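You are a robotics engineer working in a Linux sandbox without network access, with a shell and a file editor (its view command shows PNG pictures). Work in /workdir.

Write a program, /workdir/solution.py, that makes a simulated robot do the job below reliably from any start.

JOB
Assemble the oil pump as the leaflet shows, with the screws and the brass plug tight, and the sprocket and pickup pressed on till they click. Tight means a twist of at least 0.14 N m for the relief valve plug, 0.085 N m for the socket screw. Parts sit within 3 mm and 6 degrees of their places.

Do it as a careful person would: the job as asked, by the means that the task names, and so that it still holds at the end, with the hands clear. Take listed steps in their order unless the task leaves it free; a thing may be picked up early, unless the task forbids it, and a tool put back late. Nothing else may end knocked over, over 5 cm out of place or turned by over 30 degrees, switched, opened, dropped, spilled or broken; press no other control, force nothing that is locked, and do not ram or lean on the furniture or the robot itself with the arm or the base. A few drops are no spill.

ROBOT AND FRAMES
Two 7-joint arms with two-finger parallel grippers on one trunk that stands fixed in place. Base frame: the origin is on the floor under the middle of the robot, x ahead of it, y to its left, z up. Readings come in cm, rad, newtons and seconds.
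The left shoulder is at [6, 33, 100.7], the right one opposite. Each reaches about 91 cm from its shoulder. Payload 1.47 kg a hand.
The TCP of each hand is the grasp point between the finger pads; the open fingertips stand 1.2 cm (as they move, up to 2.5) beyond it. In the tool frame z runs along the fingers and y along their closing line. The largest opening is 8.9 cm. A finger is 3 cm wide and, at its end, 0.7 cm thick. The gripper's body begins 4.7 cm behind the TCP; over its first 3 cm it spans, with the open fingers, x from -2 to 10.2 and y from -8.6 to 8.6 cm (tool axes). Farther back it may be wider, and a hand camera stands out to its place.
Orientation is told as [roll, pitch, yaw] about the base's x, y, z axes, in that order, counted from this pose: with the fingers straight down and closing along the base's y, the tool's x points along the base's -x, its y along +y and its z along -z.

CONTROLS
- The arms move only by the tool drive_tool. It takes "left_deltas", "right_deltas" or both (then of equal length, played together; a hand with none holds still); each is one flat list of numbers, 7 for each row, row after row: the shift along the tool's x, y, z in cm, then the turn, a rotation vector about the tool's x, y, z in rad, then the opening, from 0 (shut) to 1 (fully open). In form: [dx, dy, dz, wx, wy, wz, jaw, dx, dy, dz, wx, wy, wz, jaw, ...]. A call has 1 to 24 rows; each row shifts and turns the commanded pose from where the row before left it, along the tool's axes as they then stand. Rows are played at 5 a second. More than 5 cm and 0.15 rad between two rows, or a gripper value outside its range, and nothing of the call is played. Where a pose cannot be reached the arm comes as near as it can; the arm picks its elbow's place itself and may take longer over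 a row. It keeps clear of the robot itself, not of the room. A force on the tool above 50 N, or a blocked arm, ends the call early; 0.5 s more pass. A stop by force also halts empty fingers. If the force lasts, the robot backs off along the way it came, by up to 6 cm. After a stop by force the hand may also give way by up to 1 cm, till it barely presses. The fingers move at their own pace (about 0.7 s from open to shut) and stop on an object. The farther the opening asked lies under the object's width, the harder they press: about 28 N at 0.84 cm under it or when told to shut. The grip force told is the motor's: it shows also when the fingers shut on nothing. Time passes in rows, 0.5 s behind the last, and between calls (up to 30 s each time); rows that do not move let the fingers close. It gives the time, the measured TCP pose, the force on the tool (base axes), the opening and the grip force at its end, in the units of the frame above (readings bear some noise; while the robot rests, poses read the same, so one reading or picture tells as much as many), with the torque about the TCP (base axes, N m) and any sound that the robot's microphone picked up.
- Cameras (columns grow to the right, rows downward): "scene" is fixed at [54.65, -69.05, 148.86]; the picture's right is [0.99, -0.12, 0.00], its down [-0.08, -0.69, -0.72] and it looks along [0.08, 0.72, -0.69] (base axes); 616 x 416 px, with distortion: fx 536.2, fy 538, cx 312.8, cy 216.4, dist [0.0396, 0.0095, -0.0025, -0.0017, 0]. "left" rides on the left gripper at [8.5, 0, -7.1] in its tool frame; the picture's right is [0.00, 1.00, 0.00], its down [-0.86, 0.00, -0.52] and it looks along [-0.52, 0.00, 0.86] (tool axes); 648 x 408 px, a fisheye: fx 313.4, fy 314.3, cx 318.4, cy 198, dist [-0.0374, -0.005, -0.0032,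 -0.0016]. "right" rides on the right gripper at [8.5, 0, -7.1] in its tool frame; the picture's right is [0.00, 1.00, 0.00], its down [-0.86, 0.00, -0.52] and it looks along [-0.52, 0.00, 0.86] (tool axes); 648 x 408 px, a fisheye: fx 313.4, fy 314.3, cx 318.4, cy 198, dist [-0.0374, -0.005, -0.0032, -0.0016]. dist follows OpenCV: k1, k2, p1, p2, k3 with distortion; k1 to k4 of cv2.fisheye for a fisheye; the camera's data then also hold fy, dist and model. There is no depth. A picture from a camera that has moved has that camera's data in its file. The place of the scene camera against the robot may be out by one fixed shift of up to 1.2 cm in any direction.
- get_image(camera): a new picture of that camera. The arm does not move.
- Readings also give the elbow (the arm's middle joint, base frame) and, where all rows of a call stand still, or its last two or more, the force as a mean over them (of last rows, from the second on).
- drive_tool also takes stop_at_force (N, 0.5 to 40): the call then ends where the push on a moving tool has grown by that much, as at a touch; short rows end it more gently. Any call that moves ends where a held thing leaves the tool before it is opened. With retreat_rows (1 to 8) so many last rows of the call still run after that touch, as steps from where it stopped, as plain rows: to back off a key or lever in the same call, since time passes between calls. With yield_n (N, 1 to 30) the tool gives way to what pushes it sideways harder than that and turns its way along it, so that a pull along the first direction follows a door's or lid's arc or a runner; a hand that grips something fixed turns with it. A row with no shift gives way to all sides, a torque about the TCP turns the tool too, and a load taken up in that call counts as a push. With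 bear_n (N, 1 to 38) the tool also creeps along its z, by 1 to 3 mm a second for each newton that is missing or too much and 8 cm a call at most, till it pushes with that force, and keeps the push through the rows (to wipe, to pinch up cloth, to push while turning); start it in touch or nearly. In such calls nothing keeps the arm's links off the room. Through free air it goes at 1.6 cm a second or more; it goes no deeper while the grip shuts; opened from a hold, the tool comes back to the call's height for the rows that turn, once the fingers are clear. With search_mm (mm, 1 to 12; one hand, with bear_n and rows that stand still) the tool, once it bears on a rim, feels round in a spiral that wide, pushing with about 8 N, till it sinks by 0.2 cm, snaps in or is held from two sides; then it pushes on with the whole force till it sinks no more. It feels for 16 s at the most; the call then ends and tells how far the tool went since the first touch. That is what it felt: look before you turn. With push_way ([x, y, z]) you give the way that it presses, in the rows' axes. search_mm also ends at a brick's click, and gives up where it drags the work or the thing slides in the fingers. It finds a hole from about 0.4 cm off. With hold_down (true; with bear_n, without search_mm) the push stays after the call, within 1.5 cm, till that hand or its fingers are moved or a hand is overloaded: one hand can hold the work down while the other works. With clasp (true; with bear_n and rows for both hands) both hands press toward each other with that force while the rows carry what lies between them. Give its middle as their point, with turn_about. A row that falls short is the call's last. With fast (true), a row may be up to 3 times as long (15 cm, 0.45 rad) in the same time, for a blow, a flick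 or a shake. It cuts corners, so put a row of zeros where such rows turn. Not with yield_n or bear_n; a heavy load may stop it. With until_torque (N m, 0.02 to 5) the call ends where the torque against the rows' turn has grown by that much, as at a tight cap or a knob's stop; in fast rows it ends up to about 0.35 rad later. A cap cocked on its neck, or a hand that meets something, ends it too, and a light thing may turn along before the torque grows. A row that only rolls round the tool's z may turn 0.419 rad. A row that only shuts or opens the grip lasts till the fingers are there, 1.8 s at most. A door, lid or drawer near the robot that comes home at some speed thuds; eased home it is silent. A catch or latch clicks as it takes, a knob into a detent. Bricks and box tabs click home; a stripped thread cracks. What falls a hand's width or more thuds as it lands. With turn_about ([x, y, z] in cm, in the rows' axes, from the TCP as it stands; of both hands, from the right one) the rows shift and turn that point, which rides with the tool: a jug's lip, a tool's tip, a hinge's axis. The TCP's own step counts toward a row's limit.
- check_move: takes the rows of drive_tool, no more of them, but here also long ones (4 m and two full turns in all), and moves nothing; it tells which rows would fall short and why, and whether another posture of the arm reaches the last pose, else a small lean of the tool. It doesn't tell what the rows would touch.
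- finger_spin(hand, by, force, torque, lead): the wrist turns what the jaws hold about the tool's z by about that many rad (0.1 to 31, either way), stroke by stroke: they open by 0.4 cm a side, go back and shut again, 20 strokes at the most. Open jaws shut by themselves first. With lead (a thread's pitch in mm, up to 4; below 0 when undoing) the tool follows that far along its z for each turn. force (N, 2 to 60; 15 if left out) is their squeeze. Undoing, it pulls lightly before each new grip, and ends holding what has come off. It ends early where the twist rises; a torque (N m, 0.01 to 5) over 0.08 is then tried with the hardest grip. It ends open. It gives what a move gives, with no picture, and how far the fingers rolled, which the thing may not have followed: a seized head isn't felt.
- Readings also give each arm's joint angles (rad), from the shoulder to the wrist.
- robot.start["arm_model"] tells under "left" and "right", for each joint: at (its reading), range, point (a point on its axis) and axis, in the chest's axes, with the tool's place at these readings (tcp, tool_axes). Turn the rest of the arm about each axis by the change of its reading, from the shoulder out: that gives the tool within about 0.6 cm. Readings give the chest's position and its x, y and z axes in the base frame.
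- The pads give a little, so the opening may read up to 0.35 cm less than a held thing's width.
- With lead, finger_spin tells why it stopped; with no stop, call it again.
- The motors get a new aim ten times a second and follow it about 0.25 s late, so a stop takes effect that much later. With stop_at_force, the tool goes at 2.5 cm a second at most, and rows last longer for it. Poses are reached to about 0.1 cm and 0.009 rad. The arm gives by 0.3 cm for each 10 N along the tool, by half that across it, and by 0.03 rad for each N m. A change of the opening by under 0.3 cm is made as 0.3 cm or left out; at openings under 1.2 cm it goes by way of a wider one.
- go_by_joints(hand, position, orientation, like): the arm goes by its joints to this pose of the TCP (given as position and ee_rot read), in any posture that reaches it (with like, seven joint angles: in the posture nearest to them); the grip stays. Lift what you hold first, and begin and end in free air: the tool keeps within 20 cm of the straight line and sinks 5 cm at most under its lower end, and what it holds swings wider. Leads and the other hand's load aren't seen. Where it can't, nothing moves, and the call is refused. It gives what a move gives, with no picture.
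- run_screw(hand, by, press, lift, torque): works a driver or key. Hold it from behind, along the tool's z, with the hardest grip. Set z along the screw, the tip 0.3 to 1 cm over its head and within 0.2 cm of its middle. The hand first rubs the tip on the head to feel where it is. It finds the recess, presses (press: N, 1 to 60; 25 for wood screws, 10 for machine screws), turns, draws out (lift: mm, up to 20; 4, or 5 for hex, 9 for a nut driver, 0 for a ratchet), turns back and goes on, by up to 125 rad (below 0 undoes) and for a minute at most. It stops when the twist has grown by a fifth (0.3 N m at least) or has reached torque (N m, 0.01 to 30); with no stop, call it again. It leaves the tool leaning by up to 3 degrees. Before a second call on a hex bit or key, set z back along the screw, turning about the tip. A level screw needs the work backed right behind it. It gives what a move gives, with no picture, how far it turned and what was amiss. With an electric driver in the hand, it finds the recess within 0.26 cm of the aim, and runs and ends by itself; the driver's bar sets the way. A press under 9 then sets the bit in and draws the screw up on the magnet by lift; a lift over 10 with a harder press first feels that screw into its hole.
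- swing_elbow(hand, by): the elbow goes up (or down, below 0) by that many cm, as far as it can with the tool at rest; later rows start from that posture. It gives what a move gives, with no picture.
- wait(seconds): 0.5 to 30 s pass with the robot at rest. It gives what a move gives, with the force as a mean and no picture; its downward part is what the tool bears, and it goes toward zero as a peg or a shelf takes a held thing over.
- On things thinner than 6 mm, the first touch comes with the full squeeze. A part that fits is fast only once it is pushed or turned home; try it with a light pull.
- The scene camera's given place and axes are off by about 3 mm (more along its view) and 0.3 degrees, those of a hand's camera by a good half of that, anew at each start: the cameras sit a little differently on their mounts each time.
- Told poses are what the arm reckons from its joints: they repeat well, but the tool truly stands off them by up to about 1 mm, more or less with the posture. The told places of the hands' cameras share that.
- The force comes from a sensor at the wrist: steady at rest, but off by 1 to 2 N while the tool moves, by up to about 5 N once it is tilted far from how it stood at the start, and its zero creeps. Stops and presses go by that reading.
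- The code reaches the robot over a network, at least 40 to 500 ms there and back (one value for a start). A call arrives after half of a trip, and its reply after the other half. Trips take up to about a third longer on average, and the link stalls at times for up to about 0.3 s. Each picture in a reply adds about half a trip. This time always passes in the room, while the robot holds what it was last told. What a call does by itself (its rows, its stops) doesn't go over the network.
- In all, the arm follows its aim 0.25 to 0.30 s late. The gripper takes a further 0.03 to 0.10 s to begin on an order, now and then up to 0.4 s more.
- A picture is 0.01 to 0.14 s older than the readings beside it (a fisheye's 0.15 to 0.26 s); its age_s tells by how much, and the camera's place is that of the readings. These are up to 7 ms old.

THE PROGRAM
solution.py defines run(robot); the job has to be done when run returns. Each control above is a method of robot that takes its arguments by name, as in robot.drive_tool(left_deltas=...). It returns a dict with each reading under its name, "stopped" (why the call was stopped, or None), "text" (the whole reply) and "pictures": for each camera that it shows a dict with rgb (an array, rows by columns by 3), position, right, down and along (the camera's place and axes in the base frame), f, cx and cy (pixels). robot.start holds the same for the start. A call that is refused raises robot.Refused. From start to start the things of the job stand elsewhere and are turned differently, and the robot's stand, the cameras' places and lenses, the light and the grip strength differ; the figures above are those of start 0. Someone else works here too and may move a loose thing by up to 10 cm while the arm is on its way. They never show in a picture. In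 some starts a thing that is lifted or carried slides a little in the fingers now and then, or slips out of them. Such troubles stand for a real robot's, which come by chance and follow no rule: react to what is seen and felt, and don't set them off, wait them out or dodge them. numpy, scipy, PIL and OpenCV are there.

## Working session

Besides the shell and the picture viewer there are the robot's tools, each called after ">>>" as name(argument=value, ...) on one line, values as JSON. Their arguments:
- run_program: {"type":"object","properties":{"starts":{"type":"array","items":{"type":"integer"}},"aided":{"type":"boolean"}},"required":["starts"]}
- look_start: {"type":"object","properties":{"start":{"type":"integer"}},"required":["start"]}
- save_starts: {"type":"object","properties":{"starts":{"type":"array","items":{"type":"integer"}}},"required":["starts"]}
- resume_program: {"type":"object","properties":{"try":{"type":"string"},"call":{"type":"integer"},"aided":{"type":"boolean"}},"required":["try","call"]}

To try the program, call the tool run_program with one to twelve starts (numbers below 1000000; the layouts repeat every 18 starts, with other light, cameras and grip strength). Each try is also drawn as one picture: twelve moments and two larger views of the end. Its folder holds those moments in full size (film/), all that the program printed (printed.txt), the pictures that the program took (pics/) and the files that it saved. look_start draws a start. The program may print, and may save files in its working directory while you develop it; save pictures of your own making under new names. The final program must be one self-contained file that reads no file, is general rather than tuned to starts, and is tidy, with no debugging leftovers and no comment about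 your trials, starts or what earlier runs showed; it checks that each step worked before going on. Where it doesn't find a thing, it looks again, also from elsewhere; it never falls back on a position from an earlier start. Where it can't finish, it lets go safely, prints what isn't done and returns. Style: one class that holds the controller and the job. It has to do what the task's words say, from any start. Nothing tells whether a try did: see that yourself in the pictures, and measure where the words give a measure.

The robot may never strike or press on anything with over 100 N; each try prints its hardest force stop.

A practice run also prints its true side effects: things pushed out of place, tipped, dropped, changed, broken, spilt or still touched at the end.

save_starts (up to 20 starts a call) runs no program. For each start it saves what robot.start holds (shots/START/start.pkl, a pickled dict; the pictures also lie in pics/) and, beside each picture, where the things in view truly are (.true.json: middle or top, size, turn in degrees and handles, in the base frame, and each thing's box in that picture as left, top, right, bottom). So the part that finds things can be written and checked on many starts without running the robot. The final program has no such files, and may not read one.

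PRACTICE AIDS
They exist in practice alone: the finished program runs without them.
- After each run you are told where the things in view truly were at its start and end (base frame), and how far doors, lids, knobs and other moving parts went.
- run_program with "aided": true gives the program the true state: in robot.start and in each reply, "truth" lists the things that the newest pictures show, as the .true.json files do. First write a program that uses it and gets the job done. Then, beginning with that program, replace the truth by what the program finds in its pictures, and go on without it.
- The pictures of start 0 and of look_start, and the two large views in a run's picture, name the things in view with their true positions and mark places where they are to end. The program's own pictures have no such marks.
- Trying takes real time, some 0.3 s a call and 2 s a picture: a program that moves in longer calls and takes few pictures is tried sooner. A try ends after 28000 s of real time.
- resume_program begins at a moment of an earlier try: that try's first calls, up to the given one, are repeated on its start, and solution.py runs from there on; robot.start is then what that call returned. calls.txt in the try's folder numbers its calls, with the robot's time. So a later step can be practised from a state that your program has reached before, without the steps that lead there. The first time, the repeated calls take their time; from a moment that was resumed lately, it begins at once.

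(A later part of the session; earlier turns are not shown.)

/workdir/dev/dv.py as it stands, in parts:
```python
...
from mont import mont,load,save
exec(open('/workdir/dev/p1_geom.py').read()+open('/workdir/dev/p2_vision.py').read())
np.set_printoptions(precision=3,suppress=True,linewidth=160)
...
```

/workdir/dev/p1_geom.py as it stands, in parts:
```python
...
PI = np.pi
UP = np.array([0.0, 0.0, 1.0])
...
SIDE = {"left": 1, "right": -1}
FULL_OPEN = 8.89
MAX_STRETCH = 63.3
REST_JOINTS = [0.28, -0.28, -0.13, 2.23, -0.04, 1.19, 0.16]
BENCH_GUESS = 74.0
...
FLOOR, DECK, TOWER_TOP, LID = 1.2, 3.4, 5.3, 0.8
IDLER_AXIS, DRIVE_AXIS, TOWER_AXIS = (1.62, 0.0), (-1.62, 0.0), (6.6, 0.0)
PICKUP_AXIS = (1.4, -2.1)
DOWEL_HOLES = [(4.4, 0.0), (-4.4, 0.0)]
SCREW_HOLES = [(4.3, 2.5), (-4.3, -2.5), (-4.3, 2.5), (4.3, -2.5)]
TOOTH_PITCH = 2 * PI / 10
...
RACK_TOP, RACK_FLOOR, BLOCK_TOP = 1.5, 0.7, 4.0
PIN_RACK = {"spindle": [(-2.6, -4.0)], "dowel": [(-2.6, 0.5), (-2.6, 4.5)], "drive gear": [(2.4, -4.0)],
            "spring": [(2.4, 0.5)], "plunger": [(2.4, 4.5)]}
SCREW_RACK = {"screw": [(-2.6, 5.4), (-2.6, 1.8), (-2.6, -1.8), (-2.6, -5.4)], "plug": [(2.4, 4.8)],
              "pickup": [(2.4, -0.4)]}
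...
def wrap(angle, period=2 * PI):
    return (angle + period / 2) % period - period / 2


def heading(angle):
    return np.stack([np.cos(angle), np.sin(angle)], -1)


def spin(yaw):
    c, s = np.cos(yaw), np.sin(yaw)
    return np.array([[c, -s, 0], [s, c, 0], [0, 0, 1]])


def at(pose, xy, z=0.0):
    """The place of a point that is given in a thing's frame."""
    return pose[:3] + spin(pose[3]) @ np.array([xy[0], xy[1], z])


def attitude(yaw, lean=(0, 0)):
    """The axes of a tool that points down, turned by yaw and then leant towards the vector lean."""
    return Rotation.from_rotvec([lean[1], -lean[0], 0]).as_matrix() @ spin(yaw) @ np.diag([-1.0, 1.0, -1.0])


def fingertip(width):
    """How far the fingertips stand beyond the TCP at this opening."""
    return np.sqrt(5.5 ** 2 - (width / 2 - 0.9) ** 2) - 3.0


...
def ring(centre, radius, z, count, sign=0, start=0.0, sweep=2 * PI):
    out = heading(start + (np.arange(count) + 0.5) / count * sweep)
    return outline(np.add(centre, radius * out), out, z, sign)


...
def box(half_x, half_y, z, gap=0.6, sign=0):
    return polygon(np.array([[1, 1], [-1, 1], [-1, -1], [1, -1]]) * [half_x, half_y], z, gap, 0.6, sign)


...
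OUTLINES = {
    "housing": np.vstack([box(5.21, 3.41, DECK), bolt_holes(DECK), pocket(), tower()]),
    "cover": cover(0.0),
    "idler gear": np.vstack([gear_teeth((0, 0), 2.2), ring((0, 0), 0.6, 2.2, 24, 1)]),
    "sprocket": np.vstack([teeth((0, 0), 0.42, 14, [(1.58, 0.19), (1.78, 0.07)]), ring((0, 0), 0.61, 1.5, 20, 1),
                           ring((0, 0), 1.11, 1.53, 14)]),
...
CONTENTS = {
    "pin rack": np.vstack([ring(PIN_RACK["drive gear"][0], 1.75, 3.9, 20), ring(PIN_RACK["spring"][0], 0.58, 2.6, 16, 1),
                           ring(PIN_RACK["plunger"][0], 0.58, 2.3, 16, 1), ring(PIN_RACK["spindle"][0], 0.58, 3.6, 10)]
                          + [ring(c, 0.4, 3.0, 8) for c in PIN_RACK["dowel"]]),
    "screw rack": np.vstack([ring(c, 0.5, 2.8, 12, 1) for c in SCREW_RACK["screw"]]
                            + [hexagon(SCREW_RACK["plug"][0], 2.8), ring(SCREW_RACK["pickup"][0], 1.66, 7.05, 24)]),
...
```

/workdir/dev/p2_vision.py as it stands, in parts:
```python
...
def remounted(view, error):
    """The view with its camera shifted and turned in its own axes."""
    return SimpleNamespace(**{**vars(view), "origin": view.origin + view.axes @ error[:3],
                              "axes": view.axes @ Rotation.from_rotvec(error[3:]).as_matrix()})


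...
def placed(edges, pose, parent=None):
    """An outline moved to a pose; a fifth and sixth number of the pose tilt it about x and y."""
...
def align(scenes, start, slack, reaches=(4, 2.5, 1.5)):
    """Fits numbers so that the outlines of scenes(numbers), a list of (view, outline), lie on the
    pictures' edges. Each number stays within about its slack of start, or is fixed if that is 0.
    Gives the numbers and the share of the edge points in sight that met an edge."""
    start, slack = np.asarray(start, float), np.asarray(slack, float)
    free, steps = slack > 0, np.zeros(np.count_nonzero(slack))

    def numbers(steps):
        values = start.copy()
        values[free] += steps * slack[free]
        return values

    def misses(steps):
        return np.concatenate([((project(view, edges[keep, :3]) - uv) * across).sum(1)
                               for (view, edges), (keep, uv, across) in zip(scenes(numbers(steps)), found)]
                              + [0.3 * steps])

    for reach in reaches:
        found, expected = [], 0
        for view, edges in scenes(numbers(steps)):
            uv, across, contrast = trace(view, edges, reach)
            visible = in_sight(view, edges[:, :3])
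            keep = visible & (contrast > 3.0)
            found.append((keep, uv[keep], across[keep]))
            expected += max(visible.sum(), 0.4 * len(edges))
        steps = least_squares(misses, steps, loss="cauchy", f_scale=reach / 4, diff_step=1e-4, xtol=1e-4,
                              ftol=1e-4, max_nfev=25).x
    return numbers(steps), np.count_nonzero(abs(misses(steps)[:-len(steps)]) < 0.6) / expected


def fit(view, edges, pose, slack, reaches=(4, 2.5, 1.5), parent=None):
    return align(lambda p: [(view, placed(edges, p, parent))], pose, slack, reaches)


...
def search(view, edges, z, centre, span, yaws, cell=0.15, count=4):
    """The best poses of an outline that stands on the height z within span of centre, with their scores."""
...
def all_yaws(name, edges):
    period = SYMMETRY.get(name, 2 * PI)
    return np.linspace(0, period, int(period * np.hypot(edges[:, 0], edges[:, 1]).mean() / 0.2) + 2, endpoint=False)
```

```bash
cd /workdir/dev; python3 - <<'E'
s=open('p2_vision.py').read()
s=s.replace('''f_scale=reach / 4, diff_step=1e-4, xtol=1e-4,
                              ftol=1e-4, max_nfev=25).x''','''f_scale=reach / 4, xtol=1e-4, ftol=1e-4, max_nfev=25).x''')
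open('p2_vision.py','w').write(s)
E
cat > p3_job.py <<'E'


# Room to move. A block is (pose, half length, half width, rounding, height): a box with round corners.

def block(pose, xy, half=(0, 0), radius=0.0, height=0.0):
    return np.append(at(pose, xy), pose[3]), half[0], half[1], radius, height


def gaps(points, blocks):
    """How far each point is from the nearest block."""
    nearest = np.full(points.shape[:-1], 99.0)
    for pose, half_x, half_y, radius, height in blocks:
        local = (points - pose[:3]) @ spin(pose[3])
        beside = np.linalg.norm(np.maximum(abs(local[..., :2]) - [half_x, half_y], 0), axis=-1) - radius
        nearest = np.minimum(nearest, np.maximum(beside, local[..., 2] - height))
    return nearest


def hand_boxes(width):
    """The fingers, their links and the gripper's body, as corner pairs in the tool's frame."""
    gap, tip = width / 2, fingertip(width)
    boxes = [([-2.0, -4.2 - gap, -7.7], [10.2, 4.2 + gap, -4.7])]
    for low, high in (([-1.5, gap, tip - 4.2], [1.5, gap + 0.7, tip]),
                      ([-1.3, gap + 0.5, -4.7], [1.3, gap + 1.5, tip - 1.5]),
                      ([-1.9, gap + 0.4, -4.7], [1.9, gap + 4.2, tip - 3.8])):
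        boxes += [(low, high), (np.multiply(low, [1, -1, 1]), np.multiply(high, [1, -1, 1]))]
    return boxes


def hand_points(width):
    return np.vstack([np.stack(np.meshgrid(*[np.linspace(a, b, int(abs(b - a) / 0.8) + 2) for a, b in zip(*corners)]),
                               -1).reshape(-1, 3) for corners in hand_boxes(width)])


def shoulder(hand):
    return np.array([6.0, 33.0 * SIDE[hand], 100.7])


def stretch(hand, tcp, tool):
    """The distance from shoulder to wrist that a pose of the tool takes."""
    arm = tcp - 24.7 * tool[:, 2] - shoulder(hand)
    along = arm @ tool[:, 2]
    return np.hypot(np.linalg.norm(arm - along[..., None] * tool[:, 2], axis=-1) - 7.6, along)


def outward(hand, point):
    """The yaw in the middle of the wrist's range, at which the camera is on the side away from the shoulder."""
    dx, dy = point[:2] - shoulder(hand)[:2]
    return np.arctan2(dy, dx) + SIDE[hand] * PI


class PumpAssembly:
    def __init__(self, robot):
        self.robot = robot
        self.state = robot.start
        self.yaw = {hand: self.state[hand + "_ee_rot"][2] for hand in SIDE}
        self.lean = {hand: np.zeros(2) for hand in SIDE}
        self.opening = {hand: FULL_OPEN for hand in SIDE}
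        self.mount = {hand: np.zeros(6) for hand in SIDE}
        self.bench = {hand: BENCH_GUESS for hand in SIDE}
        self.where = {}
        self.fitted = []

    # ---------------------------------------------------------------- moving

    def call(self, control, **arguments):
        self.state = getattr(self.robot, control)(**arguments)
        return self.state

    def pose(self, hand):
        turn = Rotation.from_euler("xyz", self.state[hand + "_ee_rot"]).as_matrix()
        return np.array(self.state[hand + "_position"], float), turn @ attitude(0)

    def point(self, hand, local):
        tcp, tool = self.pose(hand)
        return tcp + tool @ local

    def width(self, hand):
        return self.state[hand + "_grip_width"]

    def drive(self, hand, rows, **options):
        """Plays rows of shift and turn at the present opening; tells whether they all ran."""
        rows = np.c_[rows, np.full(len(rows), self.opening[hand] / FULL_OPEN)]
        for first in range(0, len(rows), 24):
            if self.call("drive_tool", **{hand + "_deltas": rows[first:first + 24].ravel().tolist()}, **options)["stopped"]:
                return False
        return True

    def shift(self, hand, way, step=3.0, **options):
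        count = int(np.linalg.norm(way) / step) + 1
        return self.drive(hand, np.tile(np.r_[self.pose(hand)[1].T @ way / count, 0, 0, 0], (count, 1)), **options)

    def follow(self, hand, waypoints, step=4.0, **options):
        """Moves the TCP in straight lines through waypoints of (place, yaw, lean)."""
        tcp, tool = self.pose(hand)
        rows = []
        for goal, yaw, lean in waypoints:
            turn = np.r_[yaw - self.yaw[hand], lean - self.lean[hand]]
            count = int(max(np.linalg.norm(goal - tcp) / step, np.linalg.norm(turn) / 0.13)) + 1
            for k in range(1, count + 1):
                following = attitude(self.yaw[hand] + turn[0] * k / count, self.lean[hand] + turn[1:] * k / count)
                rows.append(np.r_[tool.T @ (goal - tcp) / count, Rotation.from_matrix(tool.T @ following).as_rotvec()])
                tool = following
            tcp, self.yaw[hand], self.lean[hand] = goal, yaw, np.array(lean, float)
        return self.drive(hand, np.array(rows), **options)

    def travel(self, hand, goal, yaw, lean=(0, 0), local=(0, 0, 0), load=None, ignore=()):
        """Brings a point of the tool to goal: up, across clear of everything, and down."""
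        start, yaw0, lean0 = self.pose(hand)[0], self.yaw[hand], self.lean[hand]
        end, lean = goal - attitude(yaw, lean) @ local, np.array(lean, float)
        body = hand_points(max(self.width(hand), self.opening[hand]))
        body = body if load is None else np.vstack([body, load])
        shares = np.linspace(0, 1, int(np.linalg.norm(end - start) + 8 * abs(yaw - yaw0)) + 2)
        swept = np.vstack([(start + s * (end - start)) * [1, 1, 0]
                           + body @ attitude(yaw0 + s * (yaw - yaw0), lean0 + s * (lean - lean0)).T for s in shares])
        level = self.bench[hand] + 0.5 - swept[:, 2].min()
        for obstacle in self.blocks(ignore):
            near = gaps(swept * [1, 1, 0], [obstacle]) < 1.0
            if near.any():
                level = max(level, obstacle[0][2] + obstacle[4] + 0.7 - swept[near, 2].min())
        route = [(np.append(start[:2], level), yaw0, lean0)] if level > start[2] + 0.05 else []
        route.append((np.append(end[:2], max(level, end[2])), yaw, lean))
        if level > end[2] + 0.05:
            route.append((end, yaw, lean))
        if not self.follow(hand, route):
            raise RuntimeError(f"the {hand} arm was stopped on its way: {self.state['stopped']}")

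    def settle(self, hand, goal, local, tolerance=0.045):
        """Takes out what the arm's dead band leaves between a point of the tool and its goal."""
        for _ in range(6):
            miss = goal - self.point(hand, local)
            if np.linalg.norm(miss[:2]) < tolerance and abs(miss[2]) < 0.1:
                break
            self.shift(hand, miss * (0.7 if np.linalg.norm(miss) < 0.2 else 1.0))

    def set_opening(self, hand, opening):
        self.opening[hand] = opening
        self.drive(hand, np.zeros((1, 6)))
        self.call("wait", seconds=0.5)

    def rest(self, hand):
        self.travel(hand, np.array([48.0, 30.0 * SIDE[hand], 96.0]), SIDE[hand] * PI)

    def wake(self, hand):
        """Unwinds the arm into the posture from which the whole bench is in easy reach."""
        self.call("go_by_joints", hand=hand, position=[45.0, 28.0 * SIDE[hand], 100.0], orientation=[0.0, 0.0, PI],
                  like=REST_JOINTS)
        self.yaw[hand], self.lean[hand] = SIDE[hand] * PI, np.zeros(2)

    def blocks(self, ignore=()):
        """Everything that stands on the bench now."""
        shapes = {"housing": [((0, 0), (4.7, 2.9), 0.5, DECK), (TOWER_AXIS, (0, 0), 1.3, TOWER_TOP)],
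                  "cover": [((0, 0), (4.7, 2.9), 0.5, LID), (DRIVE_AXIS, (0, 0), 1.1, 2.7), (PICKUP_AXIS, (0, 0), 1.0, 1.6)],
                  "idler gear": [((0, 0), (0, 0), 1.92, 2.2)],
                  "sprocket": [((0, 0), (0, 0), 1.85, 0.4), ((0, 0), (0, 0), 1.15, 1.6)],
                  "pin rack": [((0, 0), (4.8, 6.8), 0, RACK_TOP)], "screw rack": [((0, 0), (4.8, 7.3), 0, RACK_TOP)],
                  "key block": [((0, 0), (2.5, 2.5), 0, BLOCK_TOP)]}
        if "key" not in ignore:
            shapes["key block"].append(((0, 0), (0, 3.2), 1.0, 10.9))
        for rack, layout in (("pin rack", PIN_RACK), ("screw rack", SCREW_RACK)):
            for name, spots in layout.items():
                for spot in spots[self.fitted.count(name):] if name not in ignore else []:
                    shapes[rack] += [(spot, (0, 0), radius, RACK_FLOOR + top) for radius, top in PROFILES[name]]
        for name in set(self.fitted):
            shapes["housing"] += FITTED_BLOCKS.get(name, [])
        return [block(pose, *shape) for name, pose in self.where.items()
                if name not in ignore and name not in self.fitted for shape in shapes[name]]

    # ---------------------------------------------------------------- looking

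    def look(self, hand):
        self.call("wait", seconds=0.5)
        picture = self.robot.get_image(camera=hand)["pictures"][hand]
        image = cv2.GaussianBlur(picture["rgb"].astype(np.float32), (0, 0), 0.6)
        image *= 110 / np.median(image[60:300, 120:520].mean(2))
        tcp, tool = self.pose(hand)
        view = SimpleNamespace(
            image=image, origin=np.array(picture["position"], float), tcp=tcp, tool=tool, width=self.width(hand),
            axes=np.stack([picture["right"], picture["down"], picture["along"]], 1), dist=np.array(picture["dist"]),
            focal=np.array([picture["f"], picture["fy"]]), centre=np.array([picture["cx"], picture["cy"]]))
        return remounted(view, self.mount[hand])

    def survey(self):
        """Looks down on the bench strip by strip and keeps the best match for each thing."""
        matches = []
        for hand, strips in (("left", [19.0]), ("right", [-23.0, -2.0])):
            for y in strips:
                self.follow(hand, [(np.array([64.0, y, 93.3]), SIDE[hand] * PI, np.array([0.61, 0]))])
                view = self.look(hand)
                for name, edges in OUTLINES.items():
                    edges = np.vstack([edges, CONTENTS[name]]) if name in CONTENTS else edges
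                    for pose, score in search(view, edges, self.bench[hand], [71, y], (20, 16), all_yaws(name, edges)):
                        pose, share = fit(view, edges, pose, [1, 1, 0, 0.2])
                        matches.append((score * (1 + share), name, pose))
            if hand == "left":
                self.rest(hand)
        for name in OUTLINES:
            for score, _, pose in sorted((m for m in matches if m[1] == name), key=lambda m: -m[0]):
                if gaps(pose[:3], self.blocks()) > 1.0:
                    print(name, round(score, 2), pose)
                    self.where[name] = pose
                    break

    def spot(self, hand, name, view=None, span=1.0):
        """Measures a thing anew in a close view; tells whether it is still about where it was."""
        view = view or self.look(hand)
        edges, pose = OUTLINES[name], self.where[name].copy()
        pose[2] = self.bench[hand]
        small = name in ("idler gear", "sprocket")
        yaws = all_yaws(name, edges) if small else pose[3] + np.linspace(-0.12, 0.12, 9)
        pose = search(view, edges, pose[2], pose, span, yaws, cell=0.1, count=1)[0][0]
        pose, share = fit(view, edges, pose, [1, 1, 0.02 if small else 0.2, 0.2])
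        print("spot", name, pose, round(share, 2))
        if share > 0.55:
            self.where[name] = pose
        return share > 0.55

    def calibrate(self, hand):
        """Finds how the hand's camera really sits, from three views of the housing."""
        self.set_opening(hand, FULL_OPEN)
        centre, views = at(self.where["housing"], (0.5, 0), 10.0), []
        for turn, lean in ((-1.45, 0), (0, 0.55), (1.45, 0)):
            yaw = outward(hand, centre) + SIDE[hand] * turn
            self.travel(hand, centre, yaw, -lean * heading(yaw))
            views.append(self.look(hand))
            self.spot(hand, "housing", views[-1], 2.0)
        values, share = align(lambda x: [(remounted(v, x[4:]), placed(OUTLINES["housing"], x[:4])) for v in views],
                              np.r_[self.where["housing"], np.zeros(6)], [1, 1, 1, 0.3] + [0.3] * 3 + [0.005] * 3,
                              (8, 5, 3, 2, 1.5))
        print("calib", hand, values, share)
        self.where["housing"], self.bench[hand], self.mount[hand] = values[:4], values[2], values[4:]

    # ---------------------------------------------------------------- loose parts

    def plan_grip(self, hand, name, goal, yaws, opening, upright=False):
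        """The yaw, lean and tool point with which to reach goal: in reach, upright if it can be, with most room."""
        others = self.blocks(ignore=[name])
        if name == "cover":
            others.append(block(self.where[name], PICKUP_AXIS, radius=1.0, height=1.6))
        body, plans = hand_points(opening), []
        for tilt in [0] if upright else np.radians([0, 15, 25, 32, 38]):
            local = np.array([-0.8 * (tilt > 0), 0, fingertip(opening - 1.2)])
            for yaw in yaws:
                yaw = outward(hand, goal) + wrap(yaw - outward(hand, goal))
                lean, aside = -tilt * heading(yaw), abs(yaw - outward(hand, goal))
                tool = attitude(yaw, lean)
                place = goal + UP * 0.7 * np.sin(tilt)
                tcp = place - tool @ local
                if aside < (0.7 if tilt else 2.6) and max(stretch(hand, tcp + [[0, 0, 0], [0, 0, 7]], tool)) < MAX_STRETCH:
                    room = gaps(tcp + body @ tool.T, others).min()
                    plans.append((min(room, 0.7) - 0.5 * tilt - 0.05 * abs(aside - (0 if tilt else 1.7)),
                                  SimpleNamespace(yaw=yaw, lean=lean, local=local, place=place, room=room)))
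        return max(plans, key=lambda plan: plan[0])[1] if plans else None

    def take_loose(self, hand, name):
        """Grips a part that lies on the bench; gives the plan of the grip."""
        axis, height, width = LOOSE_GRIPS[name]
        self.opening[hand] = 6.5
        for looked in (False, True):
            pose = self.where[name]
            yaws = pose[3] + (np.arange(10) * TOOTH_PITCH if name == "idler gear" else np.arange(24) * PI / 12)
            plan = self.plan_grip(hand, name, at(pose, axis, height), yaws, width + 1.2)
            if not looked:
                self.travel(hand, plan.place + UP * 3.5, plan.yaw, plan.lean, plan.local)
                self.spot(hand, name)
        print("plan", name, plan)
        self.opening[hand] = width + 1.2
        self.travel(hand, plan.place + UP * 2.5, plan.yaw, plan.lean, plan.local, ignore=[name])
        self.settle(hand, plan.place + UP * 2.5, plan.local)
        self.shift(hand, -2.5 * UP, 0.5, stop_at_force=8)
        self.set_opening(hand, 0)
        print("took", name, self.width(hand), self.state[hand + "_contact_force"])
        return plan

    def footprint(self, name, pose):
        """Points at bench height that outline a loose thing."""
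        edges = {"cover": box(5.2, 3.4, 0), "housing": np.vstack([box(5.2, 3.4, 0), ring(TOWER_AXIS, 1.3, 0, 12)])}
        return placed(edges.get(name, ring((0, 0), 1.9, 0, 16)), pose)[:, :3]

    def carry(self, hand, name, keep_out):
        """Puts a loose part down on the nearest free spot that the hand reaches upright."""
        pose = self.where[name]
        front = min(self.where[rack][0] for rack in ("pin rack", "screw rack")) - 4.0
        spots = np.stack(np.meshgrid(np.arange(front, 80, 0.5), np.arange(-22, 30, 0.5), [pose[2]]), -1).reshape(-1, 3)
        room = gaps(spots[:, None] + self.footprint(name, pose) - pose[:3], self.blocks([name]) + keep_out).min(1)
        grip = spots + at(pose, LOOSE_GRIPS[name][0], 10.0) - pose[:3]
        cost = (np.linalg.norm(spots - pose[:3], axis=1) - 10 * np.minimum(room, 2.5)
                + 1e3 * (stretch(hand, grip, attitude(0)) > MAX_STRETCH - 1.0))
        goal = np.append(spots[cost.argmin()], pose[3])
        plan = self.take_loose(hand, name)
        tcp, tool = self.pose(hand)
        pose = self.where[name]
        self.travel(hand, plan.place + goal[:3] - pose[:3] + 0.4 * UP, plan.yaw, plan.lean, plan.local,
                    (self.footprint(name, pose) - tcp) @ tool, [name])
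        self.shift(hand, -0.6 * UP, 0.1, stop_at_force=4)
        self.set_opening(hand, LOOSE_GRIPS[name][2] + 1.2)
        self.shift(hand, 3.5 * UP)
        self.where[name] = np.append(goal[:3], pose[3])
        self.spot(hand, name)

    def bring_housing(self):
        """Slides the housing by its tower to between the racks, where both hands reach it upright."""
        start = self.where["housing"]
        middle = (self.where["pin rack"] + self.where["screw rack"]) / 2
        goal = np.array([middle[0] - 1.5, middle[1] + 1.35, start[2], start[3] + wrap(-PI / 2 - start[3])])
        lane = [block(start + s * (goal - start), (1.35, 0), (6.0, 2.9), 0.6, DECK) for s in np.linspace(0, 1, 12)]
        for name, hand in (("idler gear", "left"), ("cover", "left"), ("sprocket", "right")):
            if gaps(self.footprint(name, self.where[name]), lane).min() < 1.0:
                self.rest("left" if hand == "right" else "right")
                self.carry(hand, name, lane)
                if hand == "left":
                    self.rest(hand)
        hand, local = "right", np.array([-0.6, 0, fingertip(2.6)])
        turn = goal[3] - start[3]
        yaw = outward(hand, at(start, TOWER_AXIS))
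        yaw = start[3] - PI / 2 + wrap(yaw - start[3] + PI / 2, 2 * PI)
        yaw -= 0.6 * wrap(yaw - start[3] + PI / 2)
        lean = -0.35 * heading(yaw)
        self.opening[hand] = 6.5
        self.travel(hand, at(start, TOWER_AXIS, TOWER_TOP + 2.5), yaw, lean, local)
        self.spot(hand, "housing")
        self.set_opening(hand, 3.8)
        grip = at(self.where["housing"], TOWER_AXIS, DECK + 0.65)
        self.settle(hand, grip + 2.5 * UP, local, 0.1)
        self.shift(hand, -2.5 * UP, 0.5, stop_at_force=8)
        self.set_opening(hand, 0)
        print("tower", self.width(hand), self.state[hand + "_contact_force"])
        end = np.append(at(goal, TOWER_AXIS)[:2], self.point(hand, local)[2])
        lean = -0.35 * heading(yaw + turn)
        self.follow(hand, [(end - attitude(yaw + turn, lean) @ local, yaw + turn, lean)], step=0.7, stop_at_force=30)
        print("dragged", goal, self.state["stopped"], self.state[hand + "_contact_force"], self.state[hand + "_wrist_torque"])
        self.set_opening(hand, 4.5)
        self.shift(hand, 4 * UP)
        self.where["housing"] = goal
        self.spot(hand, "housing", span=3.0)
E
cat >> p1_geom.py <<'E'

# Steps of (radius, height) of the parts that stand in the racks, and of the fitted ones on the housing.
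PROFILES = {"spindle": [(0.6, 3.0)], "dowel": [(0.4, 2.4)], "drive gear": [(1.92, 3.2), (0.6, 7.0)], "spring": [(0.6, 2.2)],
            "plunger": [(0.6, 1.8)], "screw": [(0.5, 2.2)], "plug": [(1.39, 2.1)], "pickup": [(1.7, 6.4)]}
FITTED_BLOCKS = {"drive gear": [(DRIVE_AXIS, (0, 0), 0.6, 7.3)],
                 "dowel": [(hole, (0, 0), 0.4, DECK + 1.5) for hole in DOWEL_HOLES],
                 "spring": [(TOWER_AXIS, (0, 0), 0.6, TOWER_TOP + 1.0)], "plug": [(TOWER_AXIS, (0, 0), 1.39, TOWER_TOP + 1.3)],
                 "cover": [((0, 0), (4.7, 2.9), 0.5, DECK + LID), (DRIVE_AXIS, (0, 0), 1.1, DECK + 2.7),
                           (PICKUP_AXIS, (0, 0), 1.0, DECK + 1.6)],
                 "screw": [(hole, (0, 0), 0.5, DECK + 2.3) for hole in SCREW_HOLES],
                 "sprocket": [(DRIVE_AXIS, (0, 0), 1.85, 7.9)], "pickup": [(PICKUP_AXIS, (0, 0), 1.7, 11.0)]}

# Where a loose part is gripped: the axis, the fingertips' height over the bench, and the width there.
LOOSE_GRIPS = {"idler gear": ((0, 0), 1.3, 3.7), "sprocket": ((0, 0), 0.6, 2.3), "cover": (DRIVE_AXIS, 1.05, 2.2)}
E
cat > harness.py <<'E'

import pickle, base64, time
np.set_printoptions(precision=3, suppress=True, linewidth=170)
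class Dev(PumpAssembly):
    n = 0; tag = ''; verbose = False
    def call(self, control, **a):
        r = super().call(control, **a); self.n += 1
        extra = {k: v for k, v in r.items() if not (k.startswith(('left', 'right', 'chest')) or k in ('text', 'clock', 'pictures', 'truth', 'stopped', 'arm_model'))}
        if r['stopped'] or extra or control in ('finger_spin', 'run_screw'):
            print('   [%d %.0fs]' % (self.n, r['clock']), control, r['stopped'], extra)
        return r
    def look(self, hand):
        v = super().look(hand); self.n += 1
        d = dict(vars(v)); d['image'] = d['image'].astype(np.float16); d['hand'] = hand; d['where'] = {k: p.copy() for k, p in self.where.items()}
        pickle.dump(d, open('v%04d_%s.pkl' % (self.n, self.tag), 'wb'))
        return v
    def snap(self, hand, tag):
        self.tag = tag; v = self.look(hand); self.tag = ''; return v
    def mark(self, name):
        self.call('wait', seconds=0.5)
        d = {k: v for k, v in vars(self).items() if k not in ('robot', 'state')}
        pickle.dump(d, open('mark_%s.pkl' % name, 'wb')); print('== mark', name, 'call', self.n, 't', self.state['clock'])
    def restore(self):
        if STATE: vars(self).update(pickle.loads(base64.b64decode(STATE)))
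    def show(self, hand, what=''):
        s = self.state; print('  ', what, 'z %.2f' % (s[hand + '_position'][2]), 'w', s[hand + '_grip_width'], 'F', s[hand + '_contact_force'], 'T', s[hand + '_wrist_torque'])
E
cat > build.py <<'E'
import sys,base64,pickle
D='/workdir/dev/'
src=''.join(open(D+f).read() for f in('p1_geom.py','p2_vision.py','p3_job.py'))
if len(sys.argv)>1:
    st=''
    if len(sys.argv)>2:
        b=open(f'/workdir/runs/{sys.argv[2]}/mark_{sys.argv[3]}.pkl','rb').read(); st=base64.b64encode(b).decode(); print('resume at call',pickle.loads(b)['n'])
    src+=open(D+'harness.py').read()+f'\nSTATE={st!r}\n'+open(D+sys.argv[1]).read()
compile(src,'s','exec'); open('/workdir/solution.py','w').write(src)
E
cat > e1.py <<'E'
def run(robot):
    j=Dev(robot)
    j.wake('left'); j.wake('right'); j.survey(); j.mark('survey')
    j.bring_housing(); j.calibrate('right'); j.rest('right'); j.calibrate('left'); j.mark('cal')
E
python3 build.py e1.py
```

```text
(no output)
```

>>> run_program(starts=[4])

```text
start 4: the program crashed; ended at 89 s after 48 calls; force stops 1, the hardest at 50 N; side effects: op sprocket is still touched; picture: runs/006_start4/film.png
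truly, at the start (base frame, cm): pump housing middle [74.3, -2.7, 76.7], turned -114.0 degrees; dowel pin middle [59.0, 23.0, 75.9], turned -90.0 degrees; dowel pin middle [59.0, 19.0, 75.9], turned -90.0 degrees; idler spindle middle [59.0, 14.5, 76.2], turned -90.0 degrees; idler gear middle [64.7, 5.0, 75.1], turned -96.0 degrees; drive gear middle [64.0, 14.5, 78.2], turned -90.0 degrees; relief plunger middle [64.0, 22.9, 75.6], turned -84.0 degrees; relief spring middle [64.0, 19.0, 75.8], turned -90.0 degrees; pump cover middle [77.3, 24.7, 75.3], turned -75.0 degrees; socket screw middle [58.9, -18.1, 75.8], turned -90.0 degrees; socket screw middle [58.9, -21.7, 75.8], turned -90.0 degrees; socket screw middle [58.9, -25.3, 75.8], turned -90.0 degrees; socket screw middle [58.9, -28.9, 75.8], turned -90.0 degrees; relief valve plug middle [63.9, -18.7, 75.8], turned -90.0 degrees; drive sprocket middle [64.3, -3.2, 74.8], turned -121.0 degrees; oil pickup middle [63.9, -23.9, 77.9], turned -90.0 degrees
truly, at the end (base frame, cm): pump housing middle [74.3, -2.7, 76.7], turned -114.0 degrees; dowel pin middle [59.0, 23.0, 75.9], turned -90.0 degrees; dowel pin middle [59.0, 19.0, 75.9], turned -90.0 degrees; idler spindle middle [59.0, 14.5, 76.2], turned -90.0 degrees; idler gear middle [70.2, 9.5, 75.1], turned -97.0 degrees; drive gear middle [64.0, 14.5, 78.2], turned -90.0 degrees; pump cover middle [77.3, 24.7, 75.3], turned -75.0 degrees; socket screw middle [58.9, -18.1, 75.8], turned -90.0 degrees; socket screw middle [58.9, -21.7, 75.8], turned -90.0 degrees; socket screw middle [58.9, -25.3, 75.8], turned -90.0 degrees; socket screw middle [58.9, -28.9, 75.8], turned -90.0 degrees; relief valve plug middle [63.9, -18.7, 75.8], turned -90.0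 degrees; drive sprocket middle [70.4, -13.9, 75.8], turned -121.0 degrees; oil pickup middle [63.9, -23.9, 77.9], turned -90.0 degrees; t-handle hex key middle [75.6, -26.7, 79.7], turned -86.0 degrees; pump leaflet middle [101.6, 4.1, 87.3], turned -100.0 degrees
 5.157 74.     0.208]
sprocket 1.03 [64.467 -2.986 74.     0.135]
pin rack 1.4 [61.587 18.699 74.     0.001]
screw rack 1.54 [ 61.668 -23.328  74.      0.004]
key block 1.11 [ 75.457 -26.203  74.      0.016]
== mark survey call 13 t 39.8
spot idler gear [64.608  5.09  73.978  0.203] 0.96
plan idler gear namespace(yaw=np.float64(0.8317319477284173), lean=array([-0., -0.]), local=array([-0.   ,  0.   ,  2.417]), place=array([64.608,  5.09 , 75.278]), room=np.float64(1.8178003025655785))
took idler gear 3.67 [-0.1, 0.0, 0.1]
spot idler gear [70.145  9.586 73.99   0.199] 0.95
spot sprocket [64.362 -3.185 73.832  0.135] 0.77
plan sprocket namespace(yaw=np.float64(-4.315841758855322), lean=array([ 0., -0.]), local=array([-0.   ,  0.   ,  2.494]), place=array([64.362, -3.185, 74.432]), room=np.float64(0.8920199724788973))
took sprocket 2.16 [0.9, 0.4, 1.9]
   [48 89s] drive_tool stopped in row 7 (right hand): the force on the tool passed its limit at 50 N (the readings are from after the stop); the commanded pose is now the measured one {'stops so far': '1, the hardest at 50 N', 'stopped in row 7 (right hand)': 'the force on the tool passed its limit at 50 N (the readings are from after the stop); the commanded pose is now the measured one'}
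Traceback (most recent call last):
  File "solution.py", line 680, in run
    j.bring_housing(); j.calibrate('right'); j.rest('right'); j.calibrate('left'); j.mark('cal')
    ~~~~~~~~~~~~~~~^^
  File "solution.py", line 623, in bring_housing
    self.carry(hand, name, lane)
    ~~~~~~~~~~^^^^^^^^^^^^^^^^^^
  File "solution.py", line 606, in carry
    self.travel(hand, plan.place + goal[:3] - pose[:3] + 0.4 * UP, plan.yaw, plan.lean, plan.local,
    ~~~~~~~~~~~^^^^^^^^^^^^^^^^^^^^^^^^^^^^^^^^^^^^^^^^^^^^^^^^^^^^^^^^^^^^^^^^^^^^^^^^^^^^^^^^^^^^
  File "solution.py", line 439, in travel
    raise RuntimeError(f"the {hand} arm was stopped on its way: {self.state['stopped']}")
RuntimeError: the right arm was stopped on its way: stopped in row 7 (right hand): the force on the tool passed its limit at 50 N (the readings are from after the stop); the commanded pose is now the measured one
```

View /workdir/runs/006_start4/film.png

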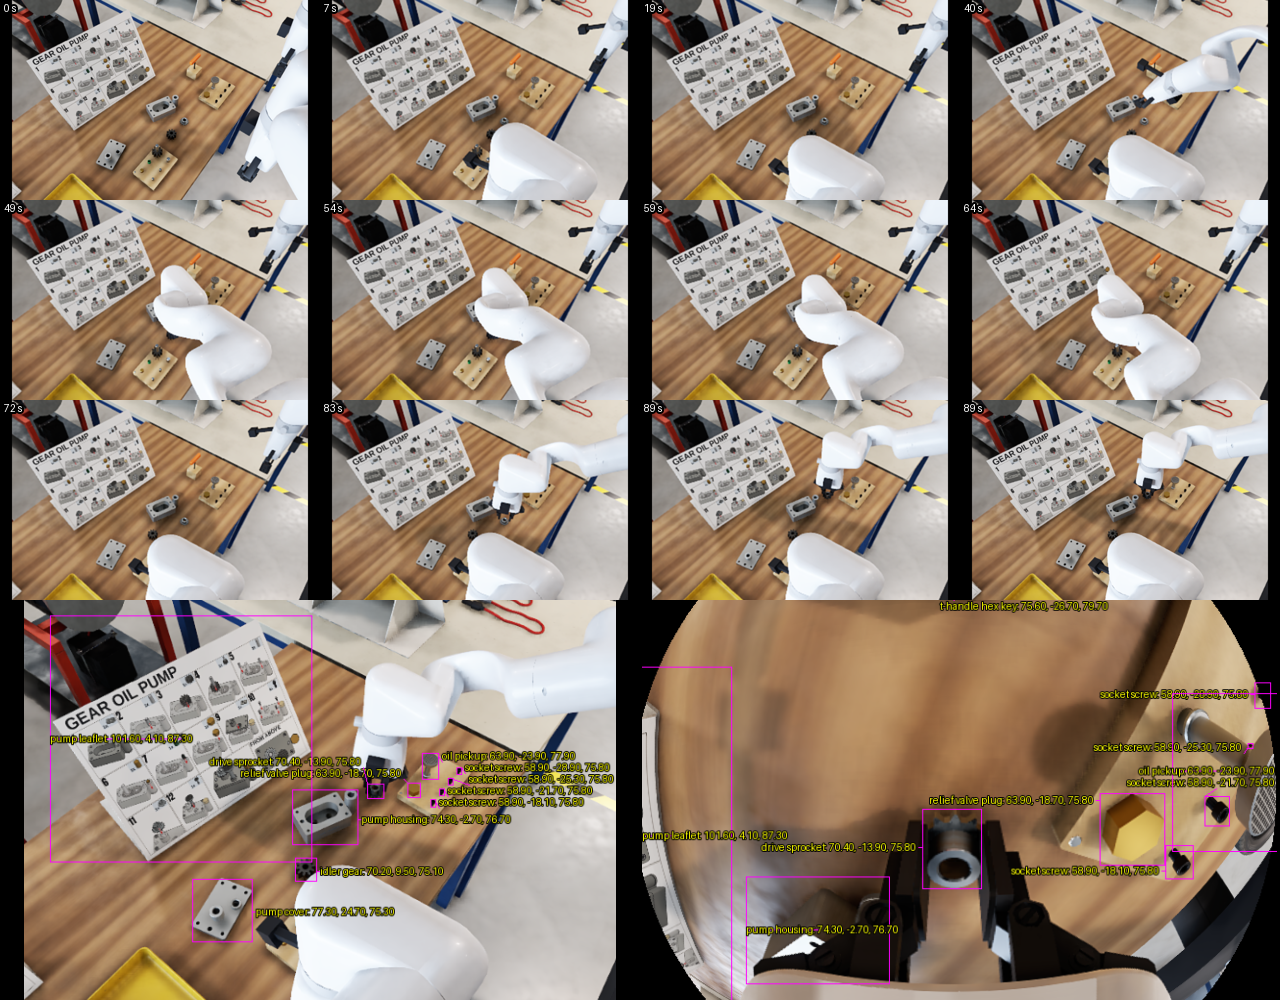

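```bash
cd /workdir/dev; python3 - <<'E'
s=open('p3_job.py').read()
a=s.index("    def carry("); b=s.index("    def bring_housing")
s=s[:a]+'''    def carry(self, hand, name, keep_out):
        """Puts a loose part down on the nearest free spot that the hand reaches upright."""
        plan = self.take_loose(hand, name)
        pose, (tcp, tool), others = self.where[name], self.pose(hand), self.blocks([name])
        axis, _, width = LOOSE_GRIPS[name]
        front = min(self.where[rack][0] for rack in ("pin rack", "screw rack")) - 4.0
        spots = np.stack(np.meshgrid(np.arange(front, 80, 0.5), np.arange(-22, 30, 0.5), [pose[2]]), -1).reshape(-1, 3)
        ways = spots[stretch(hand, spots + at(pose, axis, 10.0) - pose[:3], attitude(0)) < MAX_STRETCH - 1.0] - pose[:3]
        room = gaps(ways[:, None] + self.footprint(name, pose), others + keep_out).min(1)
        ways = ways[np.argsort(np.linalg.norm(ways, axis=1) - 10 * np.minimum(room, 2.2))[:600]]
        body = tcp + hand_points(width + 1.2) @ tool.T
        way = next((way for way in ways if gaps(body + way, others).min() > 0.6), np.zeros(3))
        self.travel(hand, tcp + way + 0.4 * UP, plan.yaw, plan.lean, load=(self.footprint(name, pose) - tcp) @ tool,
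                    ignore=[name])
        self.shift(hand, -0.6 * UP, 0.1, stop_at_force=4)
        self.set_opening(hand, width + 1.2)
        self.shift(hand, 3.5 * UP)
        self.where[name] = pose + np.append(way, 0)
        self.spot(hand, name)

'''+s[b:]
s=s.replace("0.02 if small","0 if small").replace('        print("plan", name, plan)\n','        print("plan", name, np.degrees(plan.yaw).round(), np.degrees(plan.lean).round(), plan.room.round(1))\n')
s+='''
    # ---------------------------------------------------------------- parts from the racks

    def take_racked(self, hand, name, yaw, across, depth, width):
        """Grips the next such part in its rack, depth below its top; gives its foot's place in the tool."""
        rack, layout = ("pin rack", PIN_RACK) if name in PIN_RACK else ("screw rack", SCREW_RACK)
        spot, length = layout[name][self.fitted.count(name)], PROFILES[name][-1][1]
        local = np.array([across, 0, fingertip(width) + length - depth])
        self.opening[hand] = 5.0
        self.travel(hand, at(self.where[rack], spot, RACK_FLOOR + depth + 2.0), yaw, local=local)
        self.tag = "pre" + name
        self.spot(hand, rack)
        foot = at(self.where[rack], spot, RACK_FLOOR)
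        self.set_opening(hand, width + 0.9)
        self.shift(hand, foot + 0.5 * UP - self.point(hand, local), 0.6)
        self.settle(hand, foot, local)
        tcp, tool = self.pose(hand)
        local = (foot - tcp) @ tool * [1, 0, 1]
        self.snap(hand, "open" + name)
        self.set_opening(hand, 0)
        self.show(hand, "gripped " + name + str(local))
        self.shift(hand, 0.5 * UP, 0.25)
        self.show(hand, "lifting")
        self.shift(hand, 2.0 * UP, 0.6)
        self.show(hand, "lifted")
        self.snap(hand, "held" + name)
        return local

    def insert(self, hand, name, local, yaw, hole, mouth, depth):
        """Lowers the held part's foot into a hole of the housing; gives how deep it went."""
        radius, length = PROFILES[name][0] if name in PROFILES else (1.92, 2.2)
        load = ring((0, 0), radius, 0, 8)[:, :3] + local
        self.travel(hand, at(self.where["housing"], hole, max(mouth, DECK) + 1.0), yaw, local=local, load=load, ignore=[name])
        self.tag = "over" + name
        self.spot(hand, "housing")
        goal = at(self.where["housing"], hole, mouth)
        self.shift(hand, goal + 0.25 * UP - self.point(hand, local), 0.6)
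        self.settle(hand, goal + 0.25 * UP, local)
        print("   miss", self.point(hand, local) - goal)
        self.shift(hand, -(depth + 0.25) * UP, 0.1, stop_at_force=5)
        print("   at", self.point(hand, local) - goal)
        self.show(hand, "inserted " + name)
        if goal[2] - self.point(hand, local)[2] < min(depth - 0.2, 0.4):
            self.drive(hand, np.zeros((3, 6)), bear_n=10, search_mm=3)
            print("   at", self.point(hand, local) - goal)
        return goal[2] - self.point(hand, local)[2]
'''
open('p3_job.py','w').write(s)
E
cat > e1.py <<'E'
def run(robot):
    j=Dev(robot)
    j.wake('left'); j.wake('right'); j.survey(); j.mark('survey')
    j.bring_housing(); j.calibrate('right'); j.rest('right'); j.calibrate('left'); j.mark('cal')
    h='left'
    def Y(): return j.where['housing'][3]+2*PI
    def rel(name,w):
        j.set_opening(h,w); j.show(h,'released'); j.shift(h,3.5*UP); j.fitted.append(name); j.snap(h,'done'+name)
    l=j.take_racked(h,'spindle',1.5*PI,-0.7,1.3,1.2)
    j.insert(h,'spindle',l,Y(),IDLER_AXIS,FLOOR,1.1); rel('spindle',1.7); j.mark('spindle')
    j.rest(h)
E
python3 build.py e1.py
```

```text
(no output)
```

>>> run_program(starts=[4])

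```text
start 4: the program crashed; ended at 113 s after 67 calls; force stops 0; side effects: op case is still touched; picture: runs/007_start4/film.png
truly, at the start (base frame, cm): pump housing middle [74.3, -2.7, 76.7], turned -114.0 degrees; dowel pin middle [59.0, 23.0, 75.9], turned -90.0 degrees; dowel pin middle [59.0, 19.0, 75.9], turned -90.0 degrees; idler spindle middle [59.0, 14.5, 76.2], turned -90.0 degrees; idler gear middle [64.7, 5.0, 75.1], turned -96.0 degrees; drive gear middle [64.0, 14.5, 78.2], turned -90.0 degrees; relief plunger middle [64.0, 22.9, 75.6], turned -84.0 degrees; relief spring middle [64.0, 19.0, 75.8], turned -90.0 degrees; pump cover middle [77.3, 24.7, 75.3], turned -75.0 degrees; socket screw middle [58.9, -18.1, 75.8], turned -90.0 degrees; socket screw middle [58.9, -21.7, 75.8], turned -90.0 degrees; socket screw middle [58.9, -25.3, 75.8], turned -90.0 degrees; socket screw middle [58.9, -28.9, 75.8], turned -90.0 degrees; relief valve plug middle [63.9, -18.7, 75.8], turned -90.0 degrees; drive sprocket middle [64.3, -3.2, 74.8], turned -121.0 degrees; oil pickup middle [63.9, -23.9, 77.9], turned -90.0 degrees
truly, at the end (base frame, cm): pump housing middle [74.2, -2.6, 76.7], turned -116.0 degrees; dowel pin middle [59.0, 23.0, 75.9], turned -90.0 degrees; dowel pin middle [59.0, 19.0, 75.9], turned -90.0 degrees; idler spindle middle [59.0, 14.5, 76.2], turned -90.0 degrees; idler gear middle [69.7, 9.0, 75.1], turned -96.0 degrees; drive gear middle [64.0, 14.5, 78.2], turned -90.0 degrees; pump cover middle [77.3, 24.7, 75.3], turned -75.0 degrees; socket screw middle [58.9, -18.1, 75.8], turned -90.0 degrees; socket screw middle [58.9, -21.7, 75.8], turned -90.0 degrees; socket screw middle [58.9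, -25.3, 75.8], turned -90.0 degrees; socket screw middle [58.9, -28.9, 75.8], turned -90.0 degrees; relief valve plug middle [63.9, -18.7, 75.8], turned -90.0 degrees; drive sprocket middle [62.6, -12.5, 74.8], turned -121.0 degrees; oil pickup middle [63.9, -23.9, 77.9], turned -90.0 degrees; t-handle hex key middle [75.6, -26.4, 79.7], turned -90.0 degrees; pump leaflet middle [101.6, 4.1, 87.3], turned -100.0 degrees
rack 1.56 [ 61.671 -23.316  74.      0.003]
key block 1.07 [ 75.567 -26.155  74.     -0.033]
== mark survey call 13 t 39.1
spot idler gear [64.585  5.081 74.     0.205] 0.95
plan idler gear 48.0 [-0. -0.] 1.8
took idler gear 3.67 [-0.1, 0.6, 0.0]
spot idler gear [69.602  9.011 74.     0.202] 0.95
spot sprocket [64.389 -3.269 74.     0.137] 0.74
plan sprocket -247.0 [ 0. -0.] 1.1
took sprocket 2.21 [-0.2, 0.2, 0.2]
   [45 85s] drive_tool stopped in row 6 (right hand): the force on the tool changed by as much as was asked; the commanded pose now lies on the row's line, as far along as the tool got {'stopped in row 6 (right hand)': "the force on the tool changed by as much as was asked; the commanded pose now lies on the row's line, as far along as the tool got"}
spot sprocket [ 62.681 -12.497  74.      0.134] 0.71
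spot housing [74.933 -1.489 73.892  4.288] 0.68
tower 2.65 [2.0, -1.0, 2.6]
Traceback (most recent call last):
  File "solution.py", line 725, in run
    j.bring_housing(); j.calibrate('right'); j.rest('right'); j.calibrate('left'); j.mark('cal')
    ~~~~~~~~~~~~~~~^^
  File "solution.py", line 642, in bring_housing
    self.follow(hand, [(end - attitude(yaw + turn, lean) @ local, yaw + turn, lean)], step=0.7, stop_at_force=30)
    ~~~~~~~~~~~^^^^^^^^^^^^^^^^^^^^^^^^^^^^^^^^^^^^^^^^^^^^^^^^^^^^^^^^^^^^^^^^^^^^^^^^^^^^^^^^^^^^^^^^^^^^^^^^^^
  File "solution.py", line 418, in follow
    return self.drive(hand, np.array(rows), **options)
           ~~~~~~~~~~^^^^^^^^^^^^^^^^^^^^^^^^^^^^^^^^^
  File "solution.py", line 398, in drive
    if self.call("drive_tool", **{hand + "_deltas": rows[first:first + 24].ravel().tolist()}, **options)["stopped"]:
       ~~~~~~~~~^^^^^^^^^^^^^^^^^^^^^^^^^^^^^^^^^^^^^^^^^^^^^^^^^^^^^^^^^^^^^^^^^^^^^^^^^^^^^^^^^^^^^^^^
  File "solution.py", line 700, in call
    r = super().call(control, **a); self.n += 1
  File "solution.py", line 380, in call
    self.state = getattr(self.robot, control)(**arguments)
                 ~~~~~~~~~~~~~~~~~~~~~~~~~~~~^^^^^^^^^^^^^
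Refused: row 1 steps farther than a row can; nothing moved
```

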